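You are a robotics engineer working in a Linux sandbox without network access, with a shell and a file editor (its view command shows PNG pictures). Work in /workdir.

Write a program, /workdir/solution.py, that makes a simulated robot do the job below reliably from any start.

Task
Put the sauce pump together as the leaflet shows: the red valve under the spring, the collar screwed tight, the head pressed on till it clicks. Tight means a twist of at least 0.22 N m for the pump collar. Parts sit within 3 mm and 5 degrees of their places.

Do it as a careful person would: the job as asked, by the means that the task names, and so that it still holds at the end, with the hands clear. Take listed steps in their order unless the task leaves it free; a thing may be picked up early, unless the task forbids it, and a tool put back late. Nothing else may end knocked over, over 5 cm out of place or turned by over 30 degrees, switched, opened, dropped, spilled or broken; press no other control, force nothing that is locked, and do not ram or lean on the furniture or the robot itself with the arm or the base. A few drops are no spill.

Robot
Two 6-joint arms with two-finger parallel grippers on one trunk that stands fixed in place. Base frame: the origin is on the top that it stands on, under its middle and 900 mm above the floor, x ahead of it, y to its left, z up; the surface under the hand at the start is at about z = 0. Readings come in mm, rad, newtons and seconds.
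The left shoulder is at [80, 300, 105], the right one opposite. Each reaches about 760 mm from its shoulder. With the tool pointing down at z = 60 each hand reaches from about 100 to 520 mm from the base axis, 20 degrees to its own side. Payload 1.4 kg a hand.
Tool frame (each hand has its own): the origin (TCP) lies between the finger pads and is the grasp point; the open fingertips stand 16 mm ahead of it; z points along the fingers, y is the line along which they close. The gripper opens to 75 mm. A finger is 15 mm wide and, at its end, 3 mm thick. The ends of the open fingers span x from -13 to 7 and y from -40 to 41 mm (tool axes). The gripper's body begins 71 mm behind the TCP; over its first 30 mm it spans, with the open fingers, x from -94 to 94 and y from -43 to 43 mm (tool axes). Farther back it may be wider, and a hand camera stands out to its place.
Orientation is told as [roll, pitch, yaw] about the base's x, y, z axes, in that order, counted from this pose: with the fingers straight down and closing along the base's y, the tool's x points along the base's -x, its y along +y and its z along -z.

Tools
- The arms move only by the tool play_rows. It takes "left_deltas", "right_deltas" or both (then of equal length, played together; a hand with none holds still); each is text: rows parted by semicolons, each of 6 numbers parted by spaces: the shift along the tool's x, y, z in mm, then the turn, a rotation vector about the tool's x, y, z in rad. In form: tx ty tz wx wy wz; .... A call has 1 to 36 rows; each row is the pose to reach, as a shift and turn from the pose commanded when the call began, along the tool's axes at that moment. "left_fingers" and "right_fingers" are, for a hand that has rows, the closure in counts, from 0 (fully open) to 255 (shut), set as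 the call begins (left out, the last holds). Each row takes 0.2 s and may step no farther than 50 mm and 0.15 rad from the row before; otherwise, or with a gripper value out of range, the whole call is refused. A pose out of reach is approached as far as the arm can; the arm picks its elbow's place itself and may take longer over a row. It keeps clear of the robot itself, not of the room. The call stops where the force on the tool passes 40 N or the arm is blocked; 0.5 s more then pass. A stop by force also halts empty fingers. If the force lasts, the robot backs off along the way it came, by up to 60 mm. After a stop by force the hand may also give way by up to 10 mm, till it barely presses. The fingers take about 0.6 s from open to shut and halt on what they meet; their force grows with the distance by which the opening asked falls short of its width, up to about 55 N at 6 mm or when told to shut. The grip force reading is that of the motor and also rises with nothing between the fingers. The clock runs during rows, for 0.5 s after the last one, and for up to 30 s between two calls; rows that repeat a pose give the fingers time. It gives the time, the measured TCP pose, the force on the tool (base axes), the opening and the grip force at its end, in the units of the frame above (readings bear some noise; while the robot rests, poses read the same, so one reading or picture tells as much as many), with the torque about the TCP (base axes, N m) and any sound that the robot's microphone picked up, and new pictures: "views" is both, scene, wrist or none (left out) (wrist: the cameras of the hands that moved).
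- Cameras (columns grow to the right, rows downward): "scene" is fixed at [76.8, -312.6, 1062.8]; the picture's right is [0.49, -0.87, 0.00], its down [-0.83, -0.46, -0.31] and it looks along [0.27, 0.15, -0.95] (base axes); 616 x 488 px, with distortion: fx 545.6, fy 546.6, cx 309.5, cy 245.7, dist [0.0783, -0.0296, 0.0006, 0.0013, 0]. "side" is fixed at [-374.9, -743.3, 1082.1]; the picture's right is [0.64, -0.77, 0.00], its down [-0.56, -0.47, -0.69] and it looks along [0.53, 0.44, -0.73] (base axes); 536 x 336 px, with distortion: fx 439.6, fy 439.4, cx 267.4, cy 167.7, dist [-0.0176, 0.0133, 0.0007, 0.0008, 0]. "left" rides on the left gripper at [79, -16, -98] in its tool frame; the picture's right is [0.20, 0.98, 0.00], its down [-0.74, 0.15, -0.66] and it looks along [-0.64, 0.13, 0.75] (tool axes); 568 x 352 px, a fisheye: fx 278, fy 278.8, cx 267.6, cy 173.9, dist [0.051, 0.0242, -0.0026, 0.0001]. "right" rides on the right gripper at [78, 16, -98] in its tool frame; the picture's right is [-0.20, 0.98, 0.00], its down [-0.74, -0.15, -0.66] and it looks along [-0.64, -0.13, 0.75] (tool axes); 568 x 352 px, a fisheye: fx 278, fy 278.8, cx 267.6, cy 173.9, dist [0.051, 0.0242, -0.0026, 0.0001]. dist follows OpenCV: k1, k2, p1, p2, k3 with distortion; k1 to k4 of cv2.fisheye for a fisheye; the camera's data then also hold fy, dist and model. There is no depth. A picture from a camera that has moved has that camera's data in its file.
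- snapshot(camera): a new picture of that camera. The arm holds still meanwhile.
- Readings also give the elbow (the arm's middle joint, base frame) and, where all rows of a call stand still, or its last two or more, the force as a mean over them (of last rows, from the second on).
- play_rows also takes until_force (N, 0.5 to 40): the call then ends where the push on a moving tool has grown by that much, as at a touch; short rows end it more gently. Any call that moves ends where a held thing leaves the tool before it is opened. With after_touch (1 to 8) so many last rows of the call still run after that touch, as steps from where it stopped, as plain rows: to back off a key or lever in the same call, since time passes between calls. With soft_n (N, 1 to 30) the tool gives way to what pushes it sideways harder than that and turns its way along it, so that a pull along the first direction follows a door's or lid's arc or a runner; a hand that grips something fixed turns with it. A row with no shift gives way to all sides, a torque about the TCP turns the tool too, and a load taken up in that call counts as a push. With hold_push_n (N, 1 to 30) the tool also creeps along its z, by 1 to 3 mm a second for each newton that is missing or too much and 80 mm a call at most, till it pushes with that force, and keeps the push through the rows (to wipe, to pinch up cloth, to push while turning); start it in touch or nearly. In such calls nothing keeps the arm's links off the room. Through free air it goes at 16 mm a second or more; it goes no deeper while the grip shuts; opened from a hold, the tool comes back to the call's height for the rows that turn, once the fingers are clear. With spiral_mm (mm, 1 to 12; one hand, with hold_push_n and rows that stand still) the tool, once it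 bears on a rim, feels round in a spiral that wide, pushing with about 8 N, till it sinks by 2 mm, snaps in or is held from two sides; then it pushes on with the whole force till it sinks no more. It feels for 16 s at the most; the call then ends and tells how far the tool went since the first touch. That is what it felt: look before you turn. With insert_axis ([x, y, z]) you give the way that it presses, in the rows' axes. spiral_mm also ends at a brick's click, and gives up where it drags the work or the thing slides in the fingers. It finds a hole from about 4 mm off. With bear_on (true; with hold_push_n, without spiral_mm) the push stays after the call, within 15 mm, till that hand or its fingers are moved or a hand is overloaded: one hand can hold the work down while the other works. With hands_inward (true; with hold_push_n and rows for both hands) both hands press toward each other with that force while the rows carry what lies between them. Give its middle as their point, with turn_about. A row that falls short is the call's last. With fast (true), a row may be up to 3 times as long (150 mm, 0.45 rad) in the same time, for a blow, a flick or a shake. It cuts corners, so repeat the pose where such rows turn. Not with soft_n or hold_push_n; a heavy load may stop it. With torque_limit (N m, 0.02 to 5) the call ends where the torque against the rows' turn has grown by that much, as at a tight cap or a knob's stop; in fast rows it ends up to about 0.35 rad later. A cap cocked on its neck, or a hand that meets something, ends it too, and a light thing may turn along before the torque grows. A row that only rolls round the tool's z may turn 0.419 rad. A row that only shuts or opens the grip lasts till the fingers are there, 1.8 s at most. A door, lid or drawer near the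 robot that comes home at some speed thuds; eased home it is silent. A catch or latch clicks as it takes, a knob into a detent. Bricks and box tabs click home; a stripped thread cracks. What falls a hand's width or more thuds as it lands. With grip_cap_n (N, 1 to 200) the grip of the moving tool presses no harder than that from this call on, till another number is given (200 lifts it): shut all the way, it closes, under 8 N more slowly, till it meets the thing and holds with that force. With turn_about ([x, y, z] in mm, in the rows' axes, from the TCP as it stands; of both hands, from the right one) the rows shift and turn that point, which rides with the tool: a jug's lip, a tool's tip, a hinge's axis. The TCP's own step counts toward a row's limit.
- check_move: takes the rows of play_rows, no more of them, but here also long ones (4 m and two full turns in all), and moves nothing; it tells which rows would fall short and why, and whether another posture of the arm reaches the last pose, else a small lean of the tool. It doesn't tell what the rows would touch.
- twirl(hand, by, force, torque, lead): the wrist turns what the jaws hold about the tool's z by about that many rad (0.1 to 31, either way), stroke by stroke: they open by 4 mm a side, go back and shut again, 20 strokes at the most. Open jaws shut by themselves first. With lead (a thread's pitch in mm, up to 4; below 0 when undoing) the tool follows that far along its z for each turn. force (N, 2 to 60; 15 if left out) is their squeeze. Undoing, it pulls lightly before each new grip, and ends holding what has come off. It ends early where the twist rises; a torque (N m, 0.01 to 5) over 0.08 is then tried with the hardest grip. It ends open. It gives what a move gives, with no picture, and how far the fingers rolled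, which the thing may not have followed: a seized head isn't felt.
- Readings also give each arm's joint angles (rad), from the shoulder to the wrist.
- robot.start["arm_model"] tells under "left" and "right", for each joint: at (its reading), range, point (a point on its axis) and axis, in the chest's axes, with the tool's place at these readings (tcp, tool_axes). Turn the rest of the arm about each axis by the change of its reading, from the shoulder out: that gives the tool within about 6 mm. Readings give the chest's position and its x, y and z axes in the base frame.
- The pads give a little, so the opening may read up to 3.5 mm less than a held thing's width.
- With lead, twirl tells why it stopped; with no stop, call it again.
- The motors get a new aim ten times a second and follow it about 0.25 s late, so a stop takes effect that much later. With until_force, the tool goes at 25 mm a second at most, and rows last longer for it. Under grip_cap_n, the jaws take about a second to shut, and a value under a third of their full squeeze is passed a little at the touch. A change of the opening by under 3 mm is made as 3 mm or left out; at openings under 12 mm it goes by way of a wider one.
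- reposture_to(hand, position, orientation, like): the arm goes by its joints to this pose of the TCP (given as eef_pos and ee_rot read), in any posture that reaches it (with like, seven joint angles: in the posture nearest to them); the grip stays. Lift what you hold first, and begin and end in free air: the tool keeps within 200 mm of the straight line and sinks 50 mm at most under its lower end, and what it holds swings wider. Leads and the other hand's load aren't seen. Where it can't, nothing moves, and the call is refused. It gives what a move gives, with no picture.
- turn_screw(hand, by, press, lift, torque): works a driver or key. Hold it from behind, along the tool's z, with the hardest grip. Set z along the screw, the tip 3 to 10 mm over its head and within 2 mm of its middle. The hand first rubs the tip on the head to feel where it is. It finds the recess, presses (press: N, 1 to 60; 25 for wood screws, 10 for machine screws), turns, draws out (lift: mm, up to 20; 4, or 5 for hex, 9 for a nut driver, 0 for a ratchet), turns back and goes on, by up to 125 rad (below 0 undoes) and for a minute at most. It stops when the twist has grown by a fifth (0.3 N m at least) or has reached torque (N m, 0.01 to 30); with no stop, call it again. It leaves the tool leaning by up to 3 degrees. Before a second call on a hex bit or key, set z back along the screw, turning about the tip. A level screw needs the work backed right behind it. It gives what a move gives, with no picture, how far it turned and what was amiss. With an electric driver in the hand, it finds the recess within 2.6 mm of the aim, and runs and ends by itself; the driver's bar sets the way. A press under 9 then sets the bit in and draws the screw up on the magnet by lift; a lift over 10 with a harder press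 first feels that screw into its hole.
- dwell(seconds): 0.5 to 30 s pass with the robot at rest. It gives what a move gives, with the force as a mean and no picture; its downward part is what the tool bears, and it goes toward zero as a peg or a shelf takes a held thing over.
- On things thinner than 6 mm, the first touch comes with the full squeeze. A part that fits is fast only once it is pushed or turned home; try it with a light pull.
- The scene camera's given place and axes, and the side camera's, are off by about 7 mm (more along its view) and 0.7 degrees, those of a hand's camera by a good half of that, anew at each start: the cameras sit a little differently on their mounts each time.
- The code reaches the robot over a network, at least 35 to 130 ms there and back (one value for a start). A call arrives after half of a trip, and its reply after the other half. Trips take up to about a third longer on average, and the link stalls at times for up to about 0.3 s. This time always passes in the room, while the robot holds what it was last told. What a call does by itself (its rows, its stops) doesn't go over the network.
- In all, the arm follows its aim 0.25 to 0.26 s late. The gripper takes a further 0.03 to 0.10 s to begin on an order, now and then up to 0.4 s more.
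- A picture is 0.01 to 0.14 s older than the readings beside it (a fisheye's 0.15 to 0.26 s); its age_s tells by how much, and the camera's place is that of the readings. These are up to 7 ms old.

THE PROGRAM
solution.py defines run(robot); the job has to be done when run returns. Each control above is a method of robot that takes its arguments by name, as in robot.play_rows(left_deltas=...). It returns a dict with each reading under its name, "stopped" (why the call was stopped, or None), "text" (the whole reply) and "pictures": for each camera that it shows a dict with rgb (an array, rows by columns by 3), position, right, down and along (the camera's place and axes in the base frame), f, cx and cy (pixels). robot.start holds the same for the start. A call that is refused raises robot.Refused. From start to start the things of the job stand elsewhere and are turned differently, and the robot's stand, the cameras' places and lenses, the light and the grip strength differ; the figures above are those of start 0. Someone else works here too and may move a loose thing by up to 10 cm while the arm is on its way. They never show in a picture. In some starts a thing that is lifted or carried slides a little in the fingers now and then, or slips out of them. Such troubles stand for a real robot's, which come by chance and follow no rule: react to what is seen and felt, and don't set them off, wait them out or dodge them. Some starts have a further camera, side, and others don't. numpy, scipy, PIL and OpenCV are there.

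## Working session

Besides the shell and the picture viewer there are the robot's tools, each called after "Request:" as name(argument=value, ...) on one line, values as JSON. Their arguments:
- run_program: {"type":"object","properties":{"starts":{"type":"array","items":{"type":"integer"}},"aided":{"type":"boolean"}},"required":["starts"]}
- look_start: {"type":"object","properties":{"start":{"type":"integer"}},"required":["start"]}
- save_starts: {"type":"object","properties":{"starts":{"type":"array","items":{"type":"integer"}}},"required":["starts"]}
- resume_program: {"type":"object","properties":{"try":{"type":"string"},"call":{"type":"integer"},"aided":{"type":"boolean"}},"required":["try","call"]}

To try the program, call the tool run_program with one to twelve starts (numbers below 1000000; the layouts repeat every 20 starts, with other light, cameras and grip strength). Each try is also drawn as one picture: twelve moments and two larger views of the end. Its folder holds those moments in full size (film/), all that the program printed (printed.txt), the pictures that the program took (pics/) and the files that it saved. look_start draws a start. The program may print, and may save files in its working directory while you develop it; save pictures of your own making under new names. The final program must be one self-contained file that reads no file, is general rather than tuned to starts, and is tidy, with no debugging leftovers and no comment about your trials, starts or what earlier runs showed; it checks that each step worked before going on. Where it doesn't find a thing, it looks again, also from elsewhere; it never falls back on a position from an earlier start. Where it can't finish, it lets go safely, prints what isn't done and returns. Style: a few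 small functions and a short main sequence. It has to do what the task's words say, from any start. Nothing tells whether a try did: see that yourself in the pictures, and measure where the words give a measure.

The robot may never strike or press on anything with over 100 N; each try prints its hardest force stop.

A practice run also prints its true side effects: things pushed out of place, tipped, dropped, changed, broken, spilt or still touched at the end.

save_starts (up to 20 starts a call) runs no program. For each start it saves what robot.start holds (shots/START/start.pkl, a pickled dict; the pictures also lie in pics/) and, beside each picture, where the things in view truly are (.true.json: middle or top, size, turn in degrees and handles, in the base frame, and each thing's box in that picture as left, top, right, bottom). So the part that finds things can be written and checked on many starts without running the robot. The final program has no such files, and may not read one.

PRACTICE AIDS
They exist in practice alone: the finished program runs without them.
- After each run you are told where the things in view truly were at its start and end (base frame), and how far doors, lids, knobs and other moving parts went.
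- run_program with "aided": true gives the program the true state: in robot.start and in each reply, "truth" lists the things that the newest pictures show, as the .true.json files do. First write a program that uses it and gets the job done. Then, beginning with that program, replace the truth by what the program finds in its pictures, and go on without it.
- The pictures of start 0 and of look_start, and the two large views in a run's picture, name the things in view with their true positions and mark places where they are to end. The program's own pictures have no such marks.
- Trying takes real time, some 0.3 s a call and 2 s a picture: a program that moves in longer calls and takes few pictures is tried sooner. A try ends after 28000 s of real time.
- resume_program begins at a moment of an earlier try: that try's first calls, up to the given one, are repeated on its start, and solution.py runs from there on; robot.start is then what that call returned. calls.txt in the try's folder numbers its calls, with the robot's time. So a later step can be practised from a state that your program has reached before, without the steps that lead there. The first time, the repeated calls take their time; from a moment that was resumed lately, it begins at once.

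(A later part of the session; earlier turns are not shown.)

View /workdir/v/a.jpg

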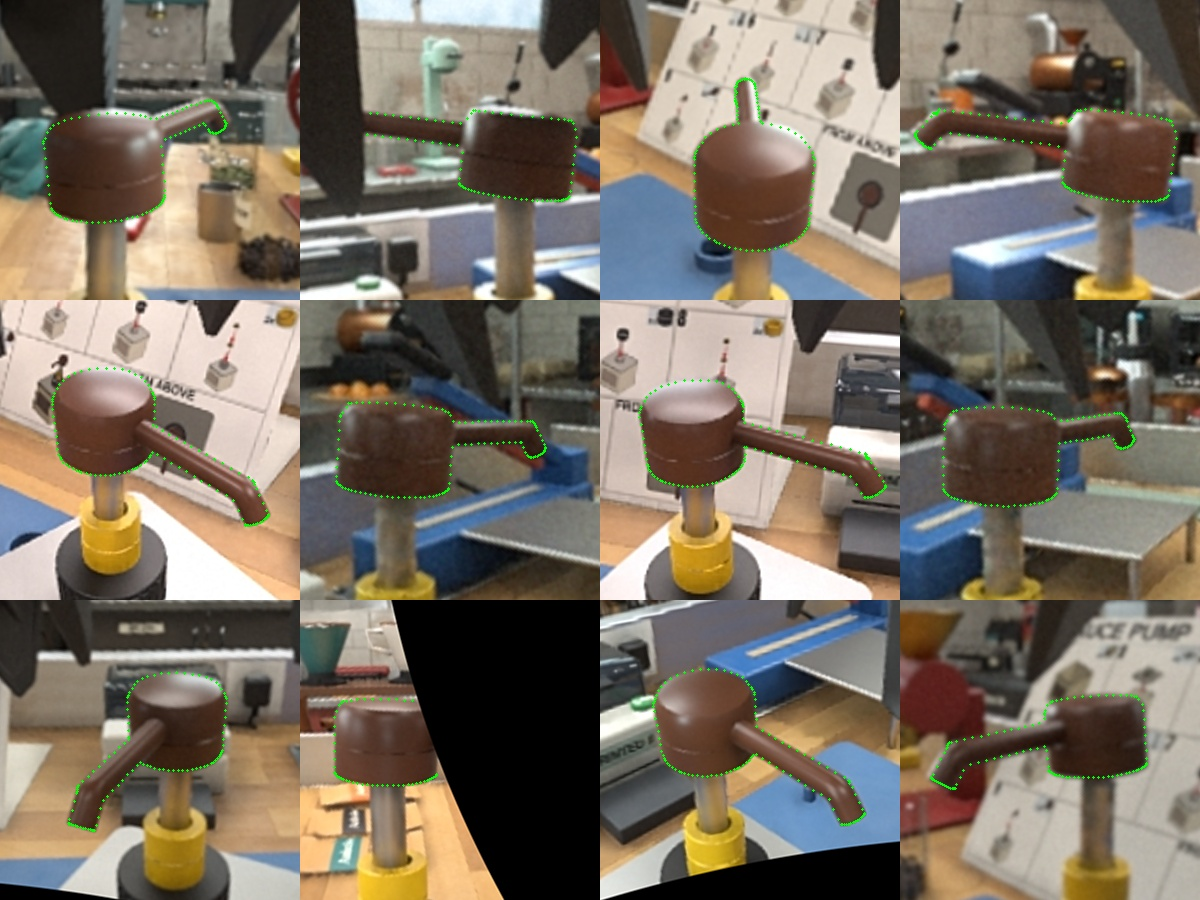

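```bash
cd /workdir && wc -l src/*.py && cat src/a_core.py
```

```text
  470 src/a_core.py
  248 src/b_shapes.py
  283 src/c_see.py
  107 src/d_calib.py
  192 src/e_plan.py
  205 src/f_job.py
  356 src/g_work.py
   22 src/h_main.py
 1883 total
"""Puts the sauce pump together: lid, barrel, valve, spring, plunger, collar, two rings and the head.

Lengths are in mm and angles in rad. A pose is a 4x4 matrix in the base frame; most helpers also take stacks of them.
"""
import itertools
from contextlib import suppress
from dataclasses import dataclass, replace
from functools import cache, cached_property, lru_cache

import cv2
import numpy as np
from numpy.linalg import inv, norm
from scipy.spatial import ConvexHull
from scipy.spatial.transform import Rotation

X, Y, Z = np.eye(3)
DEG = np.pi / 180


class Trouble(Exception):
    """A step did not work out."""


class NoWay(Trouble):
    """There is no free way to a place."""


# ---------------------------------------------------------------- geometry

def shift(vector):
    vector = np.asarray(vector, float)
    pose = np.tile(np.eye(4), vector.shape[:-1] + (1, 1))
    pose[..., :3, 3] = vector
    return pose


def turn(axis, angle):
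    vector = np.asarray(angle, float)[..., None] * axis
    pose = shift(0 * vector)
    pose[..., :3, :3] = Rotation.from_rotvec(vector.reshape(-1, 3)).as_matrix().reshape(vector.shape + (3,))
    return pose


def from_row(row):
    """The pose for a shift and a rotation vector."""
    return shift(row[..., :3]) @ turn(row[..., 3:], 1.0)


def to_row(pose):
    return np.concatenate([pose[..., :3, 3], Rotation.from_matrix(pose[..., :3, :3]).as_rotvec()], -1)


def place(pose):
    return pose[..., :3, 3]


def yaw(pose):
    return np.arctan2(pose[..., 1, 0], pose[..., 0, 0])


def tilt(pose):
    return np.arccos(np.clip(pose[..., 2, 2], -1, 1))


def apply(pose, points):
    return points @ np.swapaxes(pose[..., :3, :3], -1, -2) + pose[..., None, :3, 3]


def unit(vector):
    return vector / np.maximum(norm(vector, axis=-1, keepdims=True), 1e-9)


def wrap(angle, period=2 * np.pi):
    return (angle + period / 2) % period - period / 2


def grid(*values):
    return [mesh.ravel() for mesh in np.meshgrid(*values, indexing="ij")]


def robust_step(residuals, x, rounds=8):
    """Improves x, whose prior is the unit normal, by one linearisation; residuals well over 0.5 count as outliers."""
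    here = residuals(x)
    slopes = np.transpose([(residuals(x + 1e-3 * axis) - here) / 1e-3 for axis in np.eye(len(x))])
    step = 0 * x
    for _ in range(rounds):
        weighted = slopes.T * (1 / (1 + ((here + slopes @ step) / 0.5) ** 2))
        step = -np.linalg.solve(weighted @ slopes + np.eye(len(x)), weighted @ here + x)
    return x + step


def tool_pose(position, heading, lean, roll=0.0):
    """The fingers point down, swung by lean towards the compass direction heading."""
    return shift(position) @ turn(Z, heading) @ turn(Y, np.pi - lean) @ turn(Z, roll)


# ---------------------------------------------------------------- kinematics

SIDES = {"left": 1, "right": -1}
LOWEST = np.array([-2.58, -1.535, 0.035, -1.535, 0.035, -2.059])
HIGHEST = np.array([2.58, 2.059, 3.054, 1.535, 3.106, 2.059])
BACKLASH = np.array([0.04, 0.03, 0, 0.1, 0.18, 0.18]) * DEG  # how far a joint trails its reading
STICTION = np.array([0.08, 0.2, 0.12, 0.56, 0.53, 0.55]) * DEG  # how far the reading trails the command
COMPLIANCE = np.array([0.2, 0.18, 0.14, 2.1, 2.1, 2.1]) * DEG / 1000  # how far a joint yields to each N mm
RUN_UP = np.array([0.35, 0.5, 0.7, 0, 0, 0]) * DEG  # a swing that gets the big joints sliding
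UPPER_ARM, FOREARM, WRIST, HAND = np.array([[0, 0, 264], [-60, 0, 245], [0, 0, 73.7], [44, 0, 166.5]])
PINCH = np.array([-1.0, 0, 8])  # the point of the pads that is laid on a part's axis
FINGERTIP = np.array([0, 0, 14.5])


def links(side, joints):
    """Frames of shoulder, elbow, forearm's end, wrist and tool; side is 1 for the left arm and -1 for the right."""
    q = np.moveaxis(joints, -1, 0)
    shoulder = shift([60, 300 * side, 105]) @ turn(Z, -side * q[0]) @ shift(20 * X) @ turn(Y, q[1])
    elbow = shoulder @ shift(UPPER_ARM) @ turn(Y, q[2])
    forearm = elbow @ shift(FOREARM) @ turn(Y, q[3])
    wrist = forearm @ shift(WRIST) @ turn(X, side * (np.pi / 2 - q[4]))
    return shoulder, elbow, forearm, wrist, wrist @ turn(Z, -side * q[5]) @ shift(HAND)


def solve_joints(side, tool):
    """Inverse kinematics; NaN where the arm is too short."""
    wrist = place(tool @ shift(-HAND)) - [60, 300 * side, 105]
    heading = np.arctan2(wrist[..., 1], wrist[..., 0])
    axes = turn(Z, -heading) @ tool
    pitch = np.arctan2(axes[..., 0, 2], axes[..., 2, 2]) % (2 * np.pi)
    out = norm(wrist[..., :2], axis=-1) - 20 - WRIST[2] * np.sin(pitch)
    up = wrist[..., 2] - WRIST[2] * np.cos(pitch)
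    a, b, crank = norm(UPPER_ARM), norm(FOREARM), np.arctan2(FOREARM[0], FOREARM[2])
    cosine = (out ** 2 + up ** 2 - a * a - b * b) / (2 * a * b)
    bend = np.arccos(np.where(abs(cosine) <= 1, cosine, np.nan))
    shoulder = np.arctan2(out, up) - np.arctan2(b * np.sin(bend), a + b * cosine)
    return np.stack([-side * heading, shoulder, bend - crank, pitch - shoulder - bend + crank,
                     np.pi / 2 + side * np.arcsin(np.clip(axes[..., 1, 2], -1, 1)),
                     -side * np.arctan2(axes[..., 1, 0], axes[..., 1, 1])], -1)


# ---------------------------------------------------------------- cameras

def camera_pose(picture):
    pose = shift(picture["position"])
    pose[:3, :3] = Rotation.from_matrix(np.transpose([picture[key] for key in ("right", "down", "along")])).as_matrix()
    return pose


@dataclass(eq=False)
class View:
    """A picture with its camera's pose and with the joints, tool poses and openings of both arms at that moment."""
    camera: str
    picture: dict
    pose: np.ndarray
    joints: dict
    hands: dict
    balance: np.ndarray  # the gains that take the camera's colour cast away

    def project(self, points, pose=None):
        pose = self.pose if pose is None else pose
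        x, y, z = np.moveaxis((points - place(pose)) @ pose[:3, :3], -1, 0)
        lens = self.picture
        if lens["model"] == "fisheye":
            radius = np.hypot(x, y) + 1e-9
            angle = np.minimum(np.arctan2(radius, z), 1.6)
            scale = angle * np.polyval([*lens["dist"][3::-1], 1], angle ** 2) / radius
            u, v = x * scale, y * scale
        else:
            k1, k2, p1, p2, k3 = lens["dist"]
            x, y = x / np.maximum(z, 1), y / np.maximum(z, 1)
            square = np.minimum(x * x + y * y, 1.5)
            scale = np.polyval([k3, k2, k1, 1], square)
            u = x * scale + 2 * p1 * x * y + p2 * (square + 2 * x * x)
            v = y * scale + 2 * p2 * x * y + p1 * (square + 2 * y * y)
        return np.stack([lens["f"] * u + lens["cx"], lens["fy"] * v + lens["cy"]], -1)

    def move_to(self, pose):
        """Takes the hand's camera, and that hand with it, to lie elsewhere."""
        tool, opening = self.hands[self.camera]
        self.pose, self.hands[self.camera] = pose, (pose @ inv(self.pose) @ tool, opening)

    def rays(self, pixels):
        """Unit directions in the camera's frame."""
        lens = self.picture
        matrix = np.array([[lens["f"], 0, lens["cx"]], [0, lens["fy"], lens["cy"]], [0, 0, 1]])
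        undistort = cv2.fisheye.undistortPoints if lens["model"] == "fisheye" else cv2.undistortPoints
        flat = undistort(np.array(pixels, float).reshape(-1, 1, 2), matrix, np.array(lens["dist"], float))[:, 0]
        return unit(np.c_[flat, np.ones(len(flat))])


def sample(image, pixels):
    """Interpolated values; NaN outside the picture."""
    flat = np.ascontiguousarray(pixels, np.float32).reshape(-1, 2)
    rows = np.resize(flat, (len(flat) // 512 + 1, 512, 2))
    values = cv2.remap(image, rows, None, cv2.INTER_LINEAR, borderValue=[np.nan] * 4)
    return values.reshape(-1, *image.shape[2:])[:len(flat)].reshape(pixels.shape[:-1] + image.shape[2:])


def pixels_across(view, points, outwards, along, pose=None):
    """Pixels of edge points, and the edge's unit normals in the picture on the side that outwards points to."""
    pixels, out, ahead = (view.project(points + 0.2 * step, pose) for step in (0, outwards, along))
    normals = unit(ahead - pixels)[..., ::-1] * [1, -1]
    return pixels, normals * np.where(((out - pixels) * normals).sum(-1, keepdims=True) < 0, -1, 1)


def strongest_step(strength, offsets, spread):
    """For each row of edge strengths: the offset of the best peak near zero, and that peak's height."""
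    strength = np.nan_to_num(strength)
    before, here, after = strength[:, :-2], strength[:, 1:-1], strength[:, 2:]
    peaks = np.where((here >= before) & (here > after) & (before != 0) & (after != 0), np.maximum(here, 0), 0)
    best = np.arange(len(peaks)), (np.sqrt(peaks) * np.exp(-0.5 * (offsets[1:-1] / spread) ** 2)).argmax(1)
    bulge = np.minimum(before[best] - 2 * here[best] + after[best], -1e-9)
    fraction = np.clip(0.5 * (before[best] - after[best]) / bulge, -0.5, 0.5)
    return offsets[1:-1][best[1]] + fraction * (offsets[1] - offsets[0]), peaks[best]


# ---------------------------------------------------------------- arms

class ArmModel:
    """How an arm and its camera truly lie at given readings.

    The error holds 6 joint offsets, 6 numbers for the camera's mount, the shoulder's sag and a shift of the base."""

    def __init__(self, side, mount, error):
        self.side, self.mount, self.error = side, mount @ from_row(error[6:12]), error
        home = solve_joints(side, tool_pose([400, 297 * side, 130], 0, 0))
        wrong, right = place(links(side, np.array([home + self.offsets(home), home]))[-1])
        self.base = shift(error[13:] + right - wrong)

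    def offsets(self, joints):
        return self.error[:6] + (self.error[12] + 0.002) * (np.sin(joints[..., 1:2]) - 0.3) * np.eye(6)[1]

    def links(self, joints):
        return [self.base @ link for link in links(self.side, joints + self.offsets(joints))]

    def tool(self, joints):
        return self.links(joints)[-1]

    def solve(self, tool):
        joints = solve_joints(self.side, inv(self.base) @ tool)
        return joints - self.offsets(joints - self.error[:6])


def room(joints):
    """How far these joints are from the nearest limit; the wrist also has to stay ahead of the shoulder's upright axis."""
    pitches = np.cumsum(joints[..., 1:4], -1)
    ahead = np.sin(pitches) @ [UPPER_ARM[2], FOREARM[2], WRIST[2]] + FOREARM[0] * np.cos(pitches[..., 1])
    return np.nan_to_num(np.minimum(np.minimum(joints - LOWEST, HIGHEST - joints).min(-1), (ahead - 25) / 200), nan=-9)


class Arm:
    """One arm: its readings, and moves to true poses."""

    def __init__(self, rig, name, side):
        self.rig, self.name, self.side = rig, name, side
        self.read_joints = solve_joints(side, self.read_pose())
        self.slack, self.extra = np.zeros((2, 6))  # the backlash taken up, and what commands have on top to beat friction
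        self.aim = self.joints()  # where the present command takes the joints if nothing is in the way
        self.drawn_mount = inv(self.read_pose()) @ camera_pose(rig.robot.start["pictures"][name])
        self.model = ArmModel(side, self.drawn_mount, np.zeros(16))
        self.load = self.hold = self.source = None  # the part in the fingers, its pose in the tool's frame, where it was

    def reading(self, key):
        return np.array(self.rig.reply[f"{self.name}_{key}"])

    def read_pose(self):
        roll, pitch, heading = self.reading("ee_rot")
        return shift(self.reading("eef_pos")) @ turn(Z, heading) @ turn(Y, pitch) @ turn(X, roll) @ turn(Y, np.pi)

    def update(self):
        moved = solve_joints(self.side, self.read_pose()) - self.read_joints
        self.slack, self.read_joints = np.clip(self.slack + moved, -BACKLASH, BACKLASH), self.read_joints + moved
        if self.load:
            self.load.pose = self.pose() @ self.hold

    def joints(self):
        return self.read_joints - self.slack

    def pose(self):
        return self.model.tool(self.joints())

    def opening(self):
        return float(self.reading("opening"))

    def rows(self, commands):
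        """As text: the rows that lead from the first of these joints through the others."""
        tools = links(self.side, np.array(commands))[-1]
        rows = to_row(inv(tools[0]) @ tools[1:])
        for before, row in itertools.pairwise(rows):
            row[3:] -= 2 * np.pi * unit(row[3:]) * (norm(row[3:] - before[3:]) > np.pi)
        return ";".join(" ".join(f"{value:.4f}" for value in row) for row in rows)

    def play(self, path, opening=None, gain=6, trust=1.0, **options):
        """One call through these joints, allowing for backlash and stiction.

        Trust is how far the readings after it tell where the command lies; in touch they do not."""
        most, commands = BACKLASH + STICTION, [self.aim + self.extra]
        for before, joints in itertools.pairwise([self.aim, *self.between(self.aim, path[0], 38), *path[1:]]):
            self.extra = np.clip(self.extra + gain * (joints - before), -most, most)
            commands.append(joints + self.extra)
        if opening is not None:
            options[self.name + "_fingers"] = int(round(255 * (1 - opening / 75)))
        reply = self.rig.call("play_rows", **{self.name + "_deltas": self.rows(commands)}, **options)
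        if reply["stopped"]:
            self.extra, trust = self.slack, 1.0
        self.aim = path[-1] + trust * (self.joints() - path[-1])
        if self.load and self.opening() < 4:
            lost, self.load = self.load, None
            raise Trouble(f"the {lost.name} slipped out of the fingers")
        return reply

    def between(self, start, end, step=33.0):
        """Evenly spaced joints after start, up to end, close enough to be rows."""
        tools = links(self.side, np.linspace(start, end, 17))[-1]
        moves = to_row(inv(tools[:-1]) @ tools[1:])
        count = 16 * max(norm(moves[:, :3], axis=1).max() / step, norm(moves[:, 3:], axis=1).max() / 0.095)
        return np.linspace(start, end, int(count) + 2)[1:]

    def through(self, waypoints):
        """Joints that lead through the waypoints and wait at each, as the arm would else cut the corner."""
        return np.vstack([[*self.between(a, b), b, b] for a, b in itertools.pairwise([self.joints(), *waypoints])])

    def swing(self, *waypoints, **options):
        path = self.through(waypoints)
        for rows in np.array_split(path, len(path) // 31 + 1):
            stopped = self.play(rows, **options)["stopped"]
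            if stopped or norm(self.at(PINCH) - self.at(PINCH, rows[-1])) > 30:
                raise Trouble(f"the {self.name} arm was stopped on its way")

    def line(self, goal, step=15.0):
        """Joints along the straight way to a tool pose."""
        start = self.pose()
        move = to_row(inv(start) @ goal)
        count = min(26, int(max(norm(move[:3]) / step, norm(move[3:]) / 0.08)) + 1)
        path = self.model.solve(start @ from_row(np.linspace(0, 1, count + 1)[1:, None] * move))
        if np.isnan(path).any():
            raise Trouble(f"a place is out of the {self.name} arm's reach")
        return path

    def slide(self, goal, step=15.0, **options):
        path = self.line(goal, step)
        return self.play([*path, path[-1], path[-1]], **options)

    def at(self, point, joints=None):
        """Where a point of the tool's frame is, or would be at these joints."""
        return place(self.model.tool(self.joints() if joints is None else joints) @ shift(point))

    def slopes(self, point):
        """How it moves with each joint."""
        return (self.at(point, self.joints() + 1e-4 * np.eye(6)) - self.at(point)) / 1e-4

    def reach(self, point, targets):
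        """Joints that take it to these near places by shoulder and elbow alone; the wrist would stick."""
        joints, steps = np.tile(self.aim, (len(targets), 1)), inv(self.slopes(point)[:3])
        for _ in range(3):
            joints[:, :3] += (targets - self.at(point, joints)) @ steps
        return joints

    def settle(self, goal, point, step=15.0):
        """Goes straight to a tool pose, and corrects until this point of the tool's frame is in its place."""
        target = place(goal @ shift(point))
        self.slide(goal, step)
        for within in (1.0, 1.2, 1.5):
            if norm((target - self.at(point)) * [1, 1, 0.6]) > within:
                self.play(self.reach(point, [target] * 2), gain=2, soft_n=30)

    def arrive(self, point, target, onward=0.0):
        """Brings the point down to a place, and that much onward. The joints always come from the same side, so that
        their friction always leaves them equally far behind."""
        above, *path = self.reach(point, target - np.outer([-6, *np.arange(0, onward, 2), onward], self.rig.up))
        run_up = np.copysign(np.maximum(abs(path[0] - above), RUN_UP), path[0] - above + 1e-4)
        self.play([*(path[0] - np.outer([1, 0.65, 0.35, 0.12], run_up)), *path, path[-1]], trust=0.7 * (not onward), soft_n=30)
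        self.slack[:3] = np.copysign(BACKLASH, run_up)[:3]

    def wiggle(self, point, radius):
        """Feels about for an opening in a widening spiral, bearing down a little more as it goes, and comes back to its middle."""
        share = np.linspace(0, 1, 35)[1:]
        radii, angles = radius * np.minimum(0.3 + 0.9 * share, 5 - 5 * share), 11 * np.pi * share
        across = np.cross(self.rig.up, np.c_[radii * np.cos(angles), radii * np.sin(angles), 0 * share])
        self.play(self.reach(point, self.at(point) + across - np.outer(2.5 * share - 1, self.rig.up)), trust=0, soft_n=30)

    def push(self):
        return self.reading("ft_force") @ self.rig.up

    def lower(self, goal, point, force):
        """Goes straight down to a tool pose or a snap, pushing with about that force at the most, and then eases off.

        The soft joints are wound up just as an upright force bends them. Returns how far the point stays above its goal."""
        def height(joints=None):
            return (self.at(point, joints) - place(goal @ shift(point))) @ up

        def line(level):
            return self.model.solve(shift(level * up) @ goal)

        up, options = self.rig.up, {"soft_n": 30} if force <= 15 else {}
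        top, now = height(self.aim), height()
        astray, lag, sliding, snaps = self.aim - line(top), now - top, False, self.rig.snaps
        for call in range(60):
            rises = self.slopes(point) @ up
            bend, give, spare = -COMPLIANCE * rises, COMPLIANCE @ rises ** 2, force - self.push()
            load = min(max(self.push() - 3, 0), max(lag - 1.5, 0) / give * 2)
            if now + 0.3 * load < 0.5 or lag > 2.5 and (spare < 0 or lag > 3 + 1.3 * force * give) or self.rig.snaps > snaps:
                break
            if sliding or lag < 2.5:
                stride, wind = np.clip(min(now / 2 - 4, spare / 2.5 + 3), 2, 6), 0
            else:
                stride, wind = 0, np.clip(0.6 * give * (spare + 2), 1.5, 6)
            level, wound = now - np.clip(lag, 0, 2) - stride, max(lag - 2, 0) + wind
            aim = line(level) + astray * np.clip(1 - (top - level) / 15, 0, 1) + wound * bend / give
            self.play([aim] * 2, gain=0 if call else 6, trust=0, **options)
            sliding, now = now - height() > 0.65 * (stride + wind), height()
            lag = now - level + wound
        if lag > 2.5:
            self.ease_off()
        return height()

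    def ease_off(self):
        """Takes the push off what the tool bears on; the readings rise as the arm's links straighten."""
        before, wound = self.at(PINCH), (self.at(PINCH) - self.at(PINCH, self.aim)) @ self.rig.up
        self.play([self.joints()] * 2, gain=0, trust=0)
        for _ in range(2):
            risen, before = (self.at(PINCH) - before) @ self.rig.up, self.at(PINCH)
            if 1.5 < risen < 0.75 * wound:
                self.play([self.joints()] * 2, gain=0, trust=0)
            wound = risen
        if wound > 5:
            self.aim = self.joints()

    def grip(self, opening, **options):
        return self.play([self.aim] * 4, opening, **options)


class Rig:
    """The robot with its newest readings."""

    def __init__(self, robot):
        self.robot, self.reply, self.snaps = robot, robot.start, 0
        self.up = Z  # the direction against which parts are pushed in
        self.arms = {name: Arm(self, name, side) for name, side in SIDES.items()}
        self.scene_error, self.balance = np.zeros(6), {camera: np.ones(3) for camera in ("scene", *SIDES)}

    def call(self, control, **options):
        try:
            self.reply = getattr(self.robot, control)(**options)
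        except self.robot.Refused as refusal:
            raise Trouble(f"{control} was refused: {refusal}") from refusal
        self.snaps += "snap" in str(self.reply.get("heard"))
        for arm in self.arms.values():
            arm.update()
        return self.reply

    def allows(self, arm, waypoints, then=()):
        """Whether the robot, which keeps its arms well apart, would take one along a way and then the other through some joints."""
        other, path = self.other(arm), arm.through(waypoints)
        path = path[::-len(path) // 28][::-1]
        moves = {arm: [*path] + [path[-1]] * len(then), other: [other.aim] * len(path) + [*then]}
        try:
            reply = self.robot.check_move(**{each.name + "_deltas": each.rows([each.aim, *rows]) for each, rows in moves.items()})
        except self.robot.Refused:
            return False
        return "every row is in reach" in reply["text"]

    def look(self, camera):
        picture = self.robot.snapshot(camera=camera)["pictures"][camera]
        if camera in self.arms:
            pose = self.arms[camera].pose() @ self.arms[camera].model.mount
        else:
            pose = camera_pose(picture) @ from_row(self.scene_error)
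        return View(camera, picture, pose, {name: arm.joints() for name, arm in self.arms.items()},
                    {name: (arm.pose(), arm.opening()) for name, arm in self.arms.items()}, self.balance[camera])

    def other(self, arm):
        return self.arms["right" if arm.name == "left" else "left"]
```

```bash
cd /workdir && cat src/b_shapes.py
```

```text
# ---------------------------------------------------------------- shapes

class Solid:
    """The convex hull of some corners, with points spread along its edges."""

    def __init__(self, corners, colour=None):
        self.corners, self.colour = np.array(corners, float), colour
        self.centre = self.corners.mean(0)
        self.radius = norm(self.corners - self.centre, axis=1).max()
        hull = ConvexHull(self.corners)
        self.planes, normals, samples = np.unique(hull.equations.round(5), axis=0), hull.equations[:, :3], []
        for face, k in zip(*np.nonzero(hull.neighbors > np.arange(len(normals))[:, None])):
            other = hull.neighbors[face, k]
            if normals[face] @ normals[other] < 0.9999:
                a, b = self.corners[np.delete(hull.simplices[face], k)]
                count = int(norm(b - a) / max(3, self.radius / 12)) + 1
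                samples += [(a + (i + 0.5) / count * (b - a), (b - a) / count, normals[face], normals[other])
                            for i in range(count)]
        self.points, self.along, *self.faces = np.moveaxis(np.array(samples), 1, 0)

    @cached_property
    def skin(self):
        """Points spread over the surface."""
        spacing, triangles = np.clip(self.radius / 9, 4, 14), self.corners[ConvexHull(self.corners).simplices]
        shares = np.array([(a, b, 24 - a - b) for a in range(25) for b in range(25 - a)]) / 24
        points = np.vstack([self.corners, *(shares @ triangles)])
        return points[np.unique(np.round(points / spacing), axis=0, return_index=True)[1]]

    def moved(self, pose):
        return Solid(apply(pose, self.corners), self.colour)

    def distance(self, points, within):
        """Negative inside; from outside a lower bound, which is a close one within that distance."""
        distance = norm(points - self.centre, axis=-1) - self.radius
        near = distance < within
        distance[near] = (points[near] @ self.planes[:, :3].T + self.planes[:, 3]).max(-1)
        return distance

    def hides(self, eye, points, depth=1.0):
        """Whether the line from the eye to each point, drawn out by depth, passes through the solid."""
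        lines, middle = points - eye, self.centre - eye
        hidden = (lines @ middle) ** 2 > (lines ** 2).sum(-1) * (middle @ middle - self.radius ** 2)
        if hidden.any():
            slope = lines[hidden] @ self.planes[:, :3].T + 1e-12
            meet = -(eye @ self.planes[:, :3].T + self.planes[:, 3] + 0.05) / slope
            enter, leave = np.where(slope < 0, meet, 0).max(-1), np.where(slope > 0, meet, depth).min(-1)
            hidden[hidden] = np.maximum(enter, 0) < np.minimum(leave, depth)
        return hidden


def slab(width, depth, corner, low, high, colour=None):
    """An upright block with rounded corners."""
    angles = (np.arange(32) + 0.5) * np.pi / 16
    round_ = np.c_[np.cos(angles), np.sin(angles)]
    rim = np.sign(round_) * [width / 2 - corner, depth / 2 - corner] + 1.002 * corner * round_
    return Solid([(*point, z) for point in rim for z in (low, high)], colour)


def disc(width, low, high, colour=None):
    return slab(width, width, width / 2, low, high, colour)


def lathe(colour, *profile):
    """A round solid from pairs of width and height."""
    return Solid(np.vstack([disc(width, z, z + 1).corners[::2] for width, z in profile]), colour)


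def hole(width, height):
    return disc(width, height - 0.05, height + 0.05, "hole")


def box(x, y, z, colour=None):
    return Solid(list(itertools.product(x, y, z)), colour)


@dataclass(eq=False)
class Thing:
    name: str
    solids: list
    pose: np.ndarray = None
    berth: float = 1.0  # how wide a berth it is given, compared with other things

    def outline(self, eye):
        """Where each coloured solid ends as seen from the eye: its colour and, in the thing's frame, the points,
        the outward directions and the steps along the edge."""
        eye = place(inv(self.pose) @ shift(eye))
        for solid in (solid for solid in self.solids if solid.colour):
            facing = [((eye - solid.points) * normals).sum(1) > 0 for normals in solid.faces]
            rim = np.nonzero(facing[0] != facing[1])[0]
            for other in (other for other in self.solids if other is not solid):
                rim = rim[~other.hides(eye, solid.points[rim], 9 if other.colour == solid.colour else 1)]
            yield solid.colour, solid.points[rim], sum(solid.faces)[rim], solid.along[rim]

    def hides(self, eye, points):
        eye, points = place(inv(self.pose) @ shift(eye)), apply(inv(self.pose), points)
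        return np.any([solid.hides(eye, points) for solid in self.solids], axis=0)

    def distance(self, points, within=30.0):
        local = apply(inv(self.pose), points)
        return np.min([solid.distance(local, within) for solid in self.solids], axis=0)

    def at(self, pose):
        return replace(self, pose=pose)


def clearance(movers, obstacles, enough=12.0):
    """The narrowest gap, counted in berths, for each pose in the movers' stacks of poses."""
    gaps = np.full(len(movers[0].pose), enough)
    pieces = [(mover.pose, solid) for mover in movers for solid in mover.solids]
    centres = np.array([place(poses @ shift(solid.centre)) for poses, solid in pieces])
    for obstacle in obstacles:
        for (poses, solid), distance in zip(pieces, obstacle.distance(centres)):
            near = np.flatnonzero((distance - solid.radius < gaps * obstacle.berth) & (gaps > -5))
            for some in (near[begin:begin + 30] for begin in range(0, len(near), 30)):
                gap = obstacle.distance(apply(poses[some], solid.skin), enough * obstacle.berth).min(-1) / obstacle.berth
                gaps[some] = np.minimum(gaps[some], gap)
    return gaps


FINGER = np.array([(5.94, 0, 14.53), (5.94, 2.6, 14.53), (-6.11, 0, 14.53), (-6.11, 2.6, 14.53), (-18.63, 0, 0.53),
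                   (-18.63, 4, 0.53), (6.57, 6.93, -12.85), (7.23, 16.75, -38), (7.3, 0, -57), (7.3, 16.75, -57),
                   (-66, 0, -57), (-66, 9, -57)])
FINGERS = [Solid(FINGER), Solid(FINGER * [1, -1, 1])]
PALM = box((-99, 26), (-47, 47), (-101, -52))
BODY = [disc(62, -135, -80).moved(shift(-44 * X)),
        box((-20, 70), (-22, 22), (-112, -88)), box((58, 98), (-36, 36), (-122, -80)),
        box((-80, -8), (-42, 42), (-200, -130))]


def hand(tool, opening):
    fingers = [Thing("finger", [finger], tool @ shift(sign * opening / 2 * Y)) for finger, sign in zip(FINGERS, (1, -1))]
    return fingers + [Thing("palm", [PALM], tool), Thing("body", BODY, tool)]


def hands(view):
    """What of the grippers can get in a picture's way."""
    pieces = [(name, piece) for name in SIDES for piece in hand(*view.hands[name])]
    return [piece for name, piece in pieces if (name, piece.name) != (view.camera, "body")]


def limbs(arm, joints, opening):
    """The arm from the elbow on, as things."""
    _, elbow, forearm, _, tool = arm.model.links(joints)
    return hand(tool, opening) + [Thing("forearm", FOREARM_SOLIDS, elbow), Thing("wrist", WRIST_SOLIDS, forearm)]


FOREARM_SOLIDS = [box((-95, -25), (-35, 35), (-30, 245))]
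WRIST_SOLIDS = [box((-38, 38), (-42, 42), (-35, 100))]
UPPER_ARM_SOLIDS = [box((-42, 42), (-48, 48), (-40, 305))]

BOARD_TOP, BOARD_COLOUR = 12.0, np.array([100, 130, 161])
SOCKETS = [disc(width, 0, height).moved(shift([x, y, BOARD_TOP]))
           for x, y, width, height in ((75, -125, 30, 8), (75, 125, 38, 16), (75, -200, 10, 14))]
BOARD = [slab(260, 620, 14, 0, BOARD_TOP, "blue"), *SOCKETS]
PLUNGER_SOCKET = np.array([75, -125, BOARD_TOP])


def fixtures(board):
    """What stands fast: the top, the board with its sockets, the robot's feet, and room for what is behind the board."""
    leaflet = Solid([(x, y, z) for x, z in ((190, 0), (360, 270), (420, 270), (420, 0)) for y in (0, 490)])
    printer = [box((175, 260), (-150, -45), (0, 28)), box((224, 400), (-165, -25), (0, 102))]
    sealer = [box((97, 400), (-545, -345), (0, 58)), box((240, 400), (-620, -245), (0, 230))]
    behind = [leaflet, *printer, *sealer, box((15, 130), (325, 550), (0, 105)), box((110, 400), (440, 800), (0, 330))]
    feet = [disc(width, 0, height).moved(shift([x, y, 0]))
            for x, y, width, height in ((0, 0, 110, 600), (60, 300, 110, 150), (60, -300, 110, 150))]
    return [Thing("top", [box((-300, 900), (-900, 900), (-50, -1.5))], np.eye(4), 0.3),
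            Thing("board", [slab(266, 626, 14, 0, BOARD_TOP - 1)], board.pose, 0.3), Thing("behind", behind, board.pose, 0.7),
            Thing("sockets", SOCKETS, board.pose), Thing("feet", feet, np.eye(4))]


@dataclass
class Gate:
    """Where a rim of a part has to pass a rim of one that is in place."""
    target: str
    own: float  # the two rims' heights in their parts' frames
    other: float
    depth: float  # how far the part has to go to be surely past it
    force: float = 7.0  # the push that this may take
    feel: tuple = (3.5, 5)  # how widely to feel about for the opening
    blocked: float = 0.0  # how far the part that went in before may still stick out there
    narrows: float = 0.0  # how much lower the way is narrowest


@dataclass(eq=False)
class Part(Thing):
    """A part of the pump; its frame lies in the middle of its underside. Heights on the pump count from the
    crock's underside, and the crock's label and the head's spout point along x."""
    grips: tuple = ()  # where it can be held: height and width, best first
    turns: int = 24  # in how many positions about its axis it is the same
    gates: tuple = ()  # the narrow places that it has to pass
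    mouth: float = 0.0  # its height when just clear of the pump
    free: float = 0.0  # the height from which it can be let go
    seat: float = 0.0  # its height when home
    spare: float = 2.0  # how much higher it may be left
    lean: float = 4.0  # by how many degrees it may be left leaning
    force: float = 8.0  # the hardest push that it is given
    reversible: bool = False
    peg: bool = False  # it goes into a hole that the fingers cannot follow it into

    @property
    def middle(self):
        return self.solids[0].centre * Z

    @property
    def length(self):
        return max(solid.corners[:, 2].max() for solid in self.solids)


NECK_TOP, BARREL_TOP = 120.0, 130.0
SUNK = ("valve", "spring")  # these are only set into the barrel; the plunger takes them home


@cache
def joined(first, *others):
    """The solids of these parts as they sit on the pump, in the first one's frame."""
    return first.solids + [solid.moved(shift((part.seat - first.seat) * Z)) for part in others for solid in part.solids]


def pump_parts():
    """The parts in the leaflet's order."""
    spout = disc(7.3, 15, 60, "brown").moved(shift(16 * Z) @ turn(Y, 90 * DEG))
    nozzle = disc(7, 0, 10, "brown").moved(shift([59, 0, 16]) @ turn(Y, 150 * DEG))
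    ring = dict(solids=[disc(24, 0, 12, "yellow"), hole(13, 0), hole(13, 12)], grips=((11, 24), (13, 24), (6, 24)),
                gates=(Gate("plunger", 0, 95, 20, narrows=10),), mouth=197, free=178, spare=3, lean=6, reversible=True)
    parts = [
        Part("crock", [slab(110, 110, 8, 1, 99, "cream"), slab(111.5, 111.5, 8, 0, 100, "pale"),
                       slab(100, 100, 6, 100, 100.1, "hole")], turns=1),
        Part("lid", [slab(114, 114, 10, 9, 11, "white"), slab(113, 113, 10, 6, 9), slab(98, 98, 8, 0, 6),
                     disc(35.5, 11, 26, "steel"), hole(28, 26.5)],
             grips=((23, 36), (25, 36)), turns=4, gates=(Gate("crock", 0, 100, 6),), mouth=100, free=94, seat=94, lean=2),
        Part("barrel", [lathe("white", (24, 0), (28, 2), (28, 86)), disc(35, 86, 96, "white"), hole(22.4, 96)],
             grips=((95, 35), (68, 28), (50, 28), (32, 28), (14, 28)), gates=(Gate("lid", 0, 26, 14, 9, (2.5,)),),
             mouth=120, free=103, seat=34, force=24, peg=True),
        Part("valve", [lathe("red", (17, 0), (20.5, 1.7), (20.5, 14.3), (17, 16))], grips=((17, 21), (15, 21), (8, 21)),
             gates=(Gate("barrel", 0, 96, 7, 13, ()),), mouth=130, free=126, seat=40, spare=90, force=16, reversible=True, peg=True),
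        Part("spring", [disc(20, 0, 46, "coil")], grips=((42, 20), (25, 20)),
             gates=(Gate("barrel", 0, 96, 10, 15, (), 8),), mouth=130, free=100, seat=56, spare=48, force=22, reversible=True, peg=True),
        Part("plunger", [disc(20.5, 0, 17.5, "black"), disc(22, 7, 11.7, "white"),
                         disc(12, 17.5, 85, "steel"), lathe("steel", (7.7, 85), (7.7, 93), (5, 95))],
             grips=((58, 12), (72, 12)), gates=(Gate("barrel", 0, 96, 10, 25, (), 13),), mouth=130, free=104, seat=102, lean=12, force=33, peg=True),
        Part("collar", [disc(46, 0, 26, "black"), hole(12.8, 26), hole(36, 0)], grips=((17, 46), (21, 46), (13, 46)),
             gates=(Gate("plunger", 22, 95, 20, narrows=10), Gate("barrel", 0, 96, 8)),
             mouth=197, free=121, seat=108),
        Part("first ring", **ring, seat=134),
        Part("second ring", **ring, seat=146),
        Part("head", [lathe("brown", (33.5, 0), (33.5, 22), (29, 25)), spout, nozzle], grips=((14, 34), (18, 34)),
             turns=1, gates=(Gate("plunger", 0, 95, 5, feel=(2.5, 4)),), mouth=197, free=187, seat=187, force=28)]
    return {part.name: part for part in parts}
```

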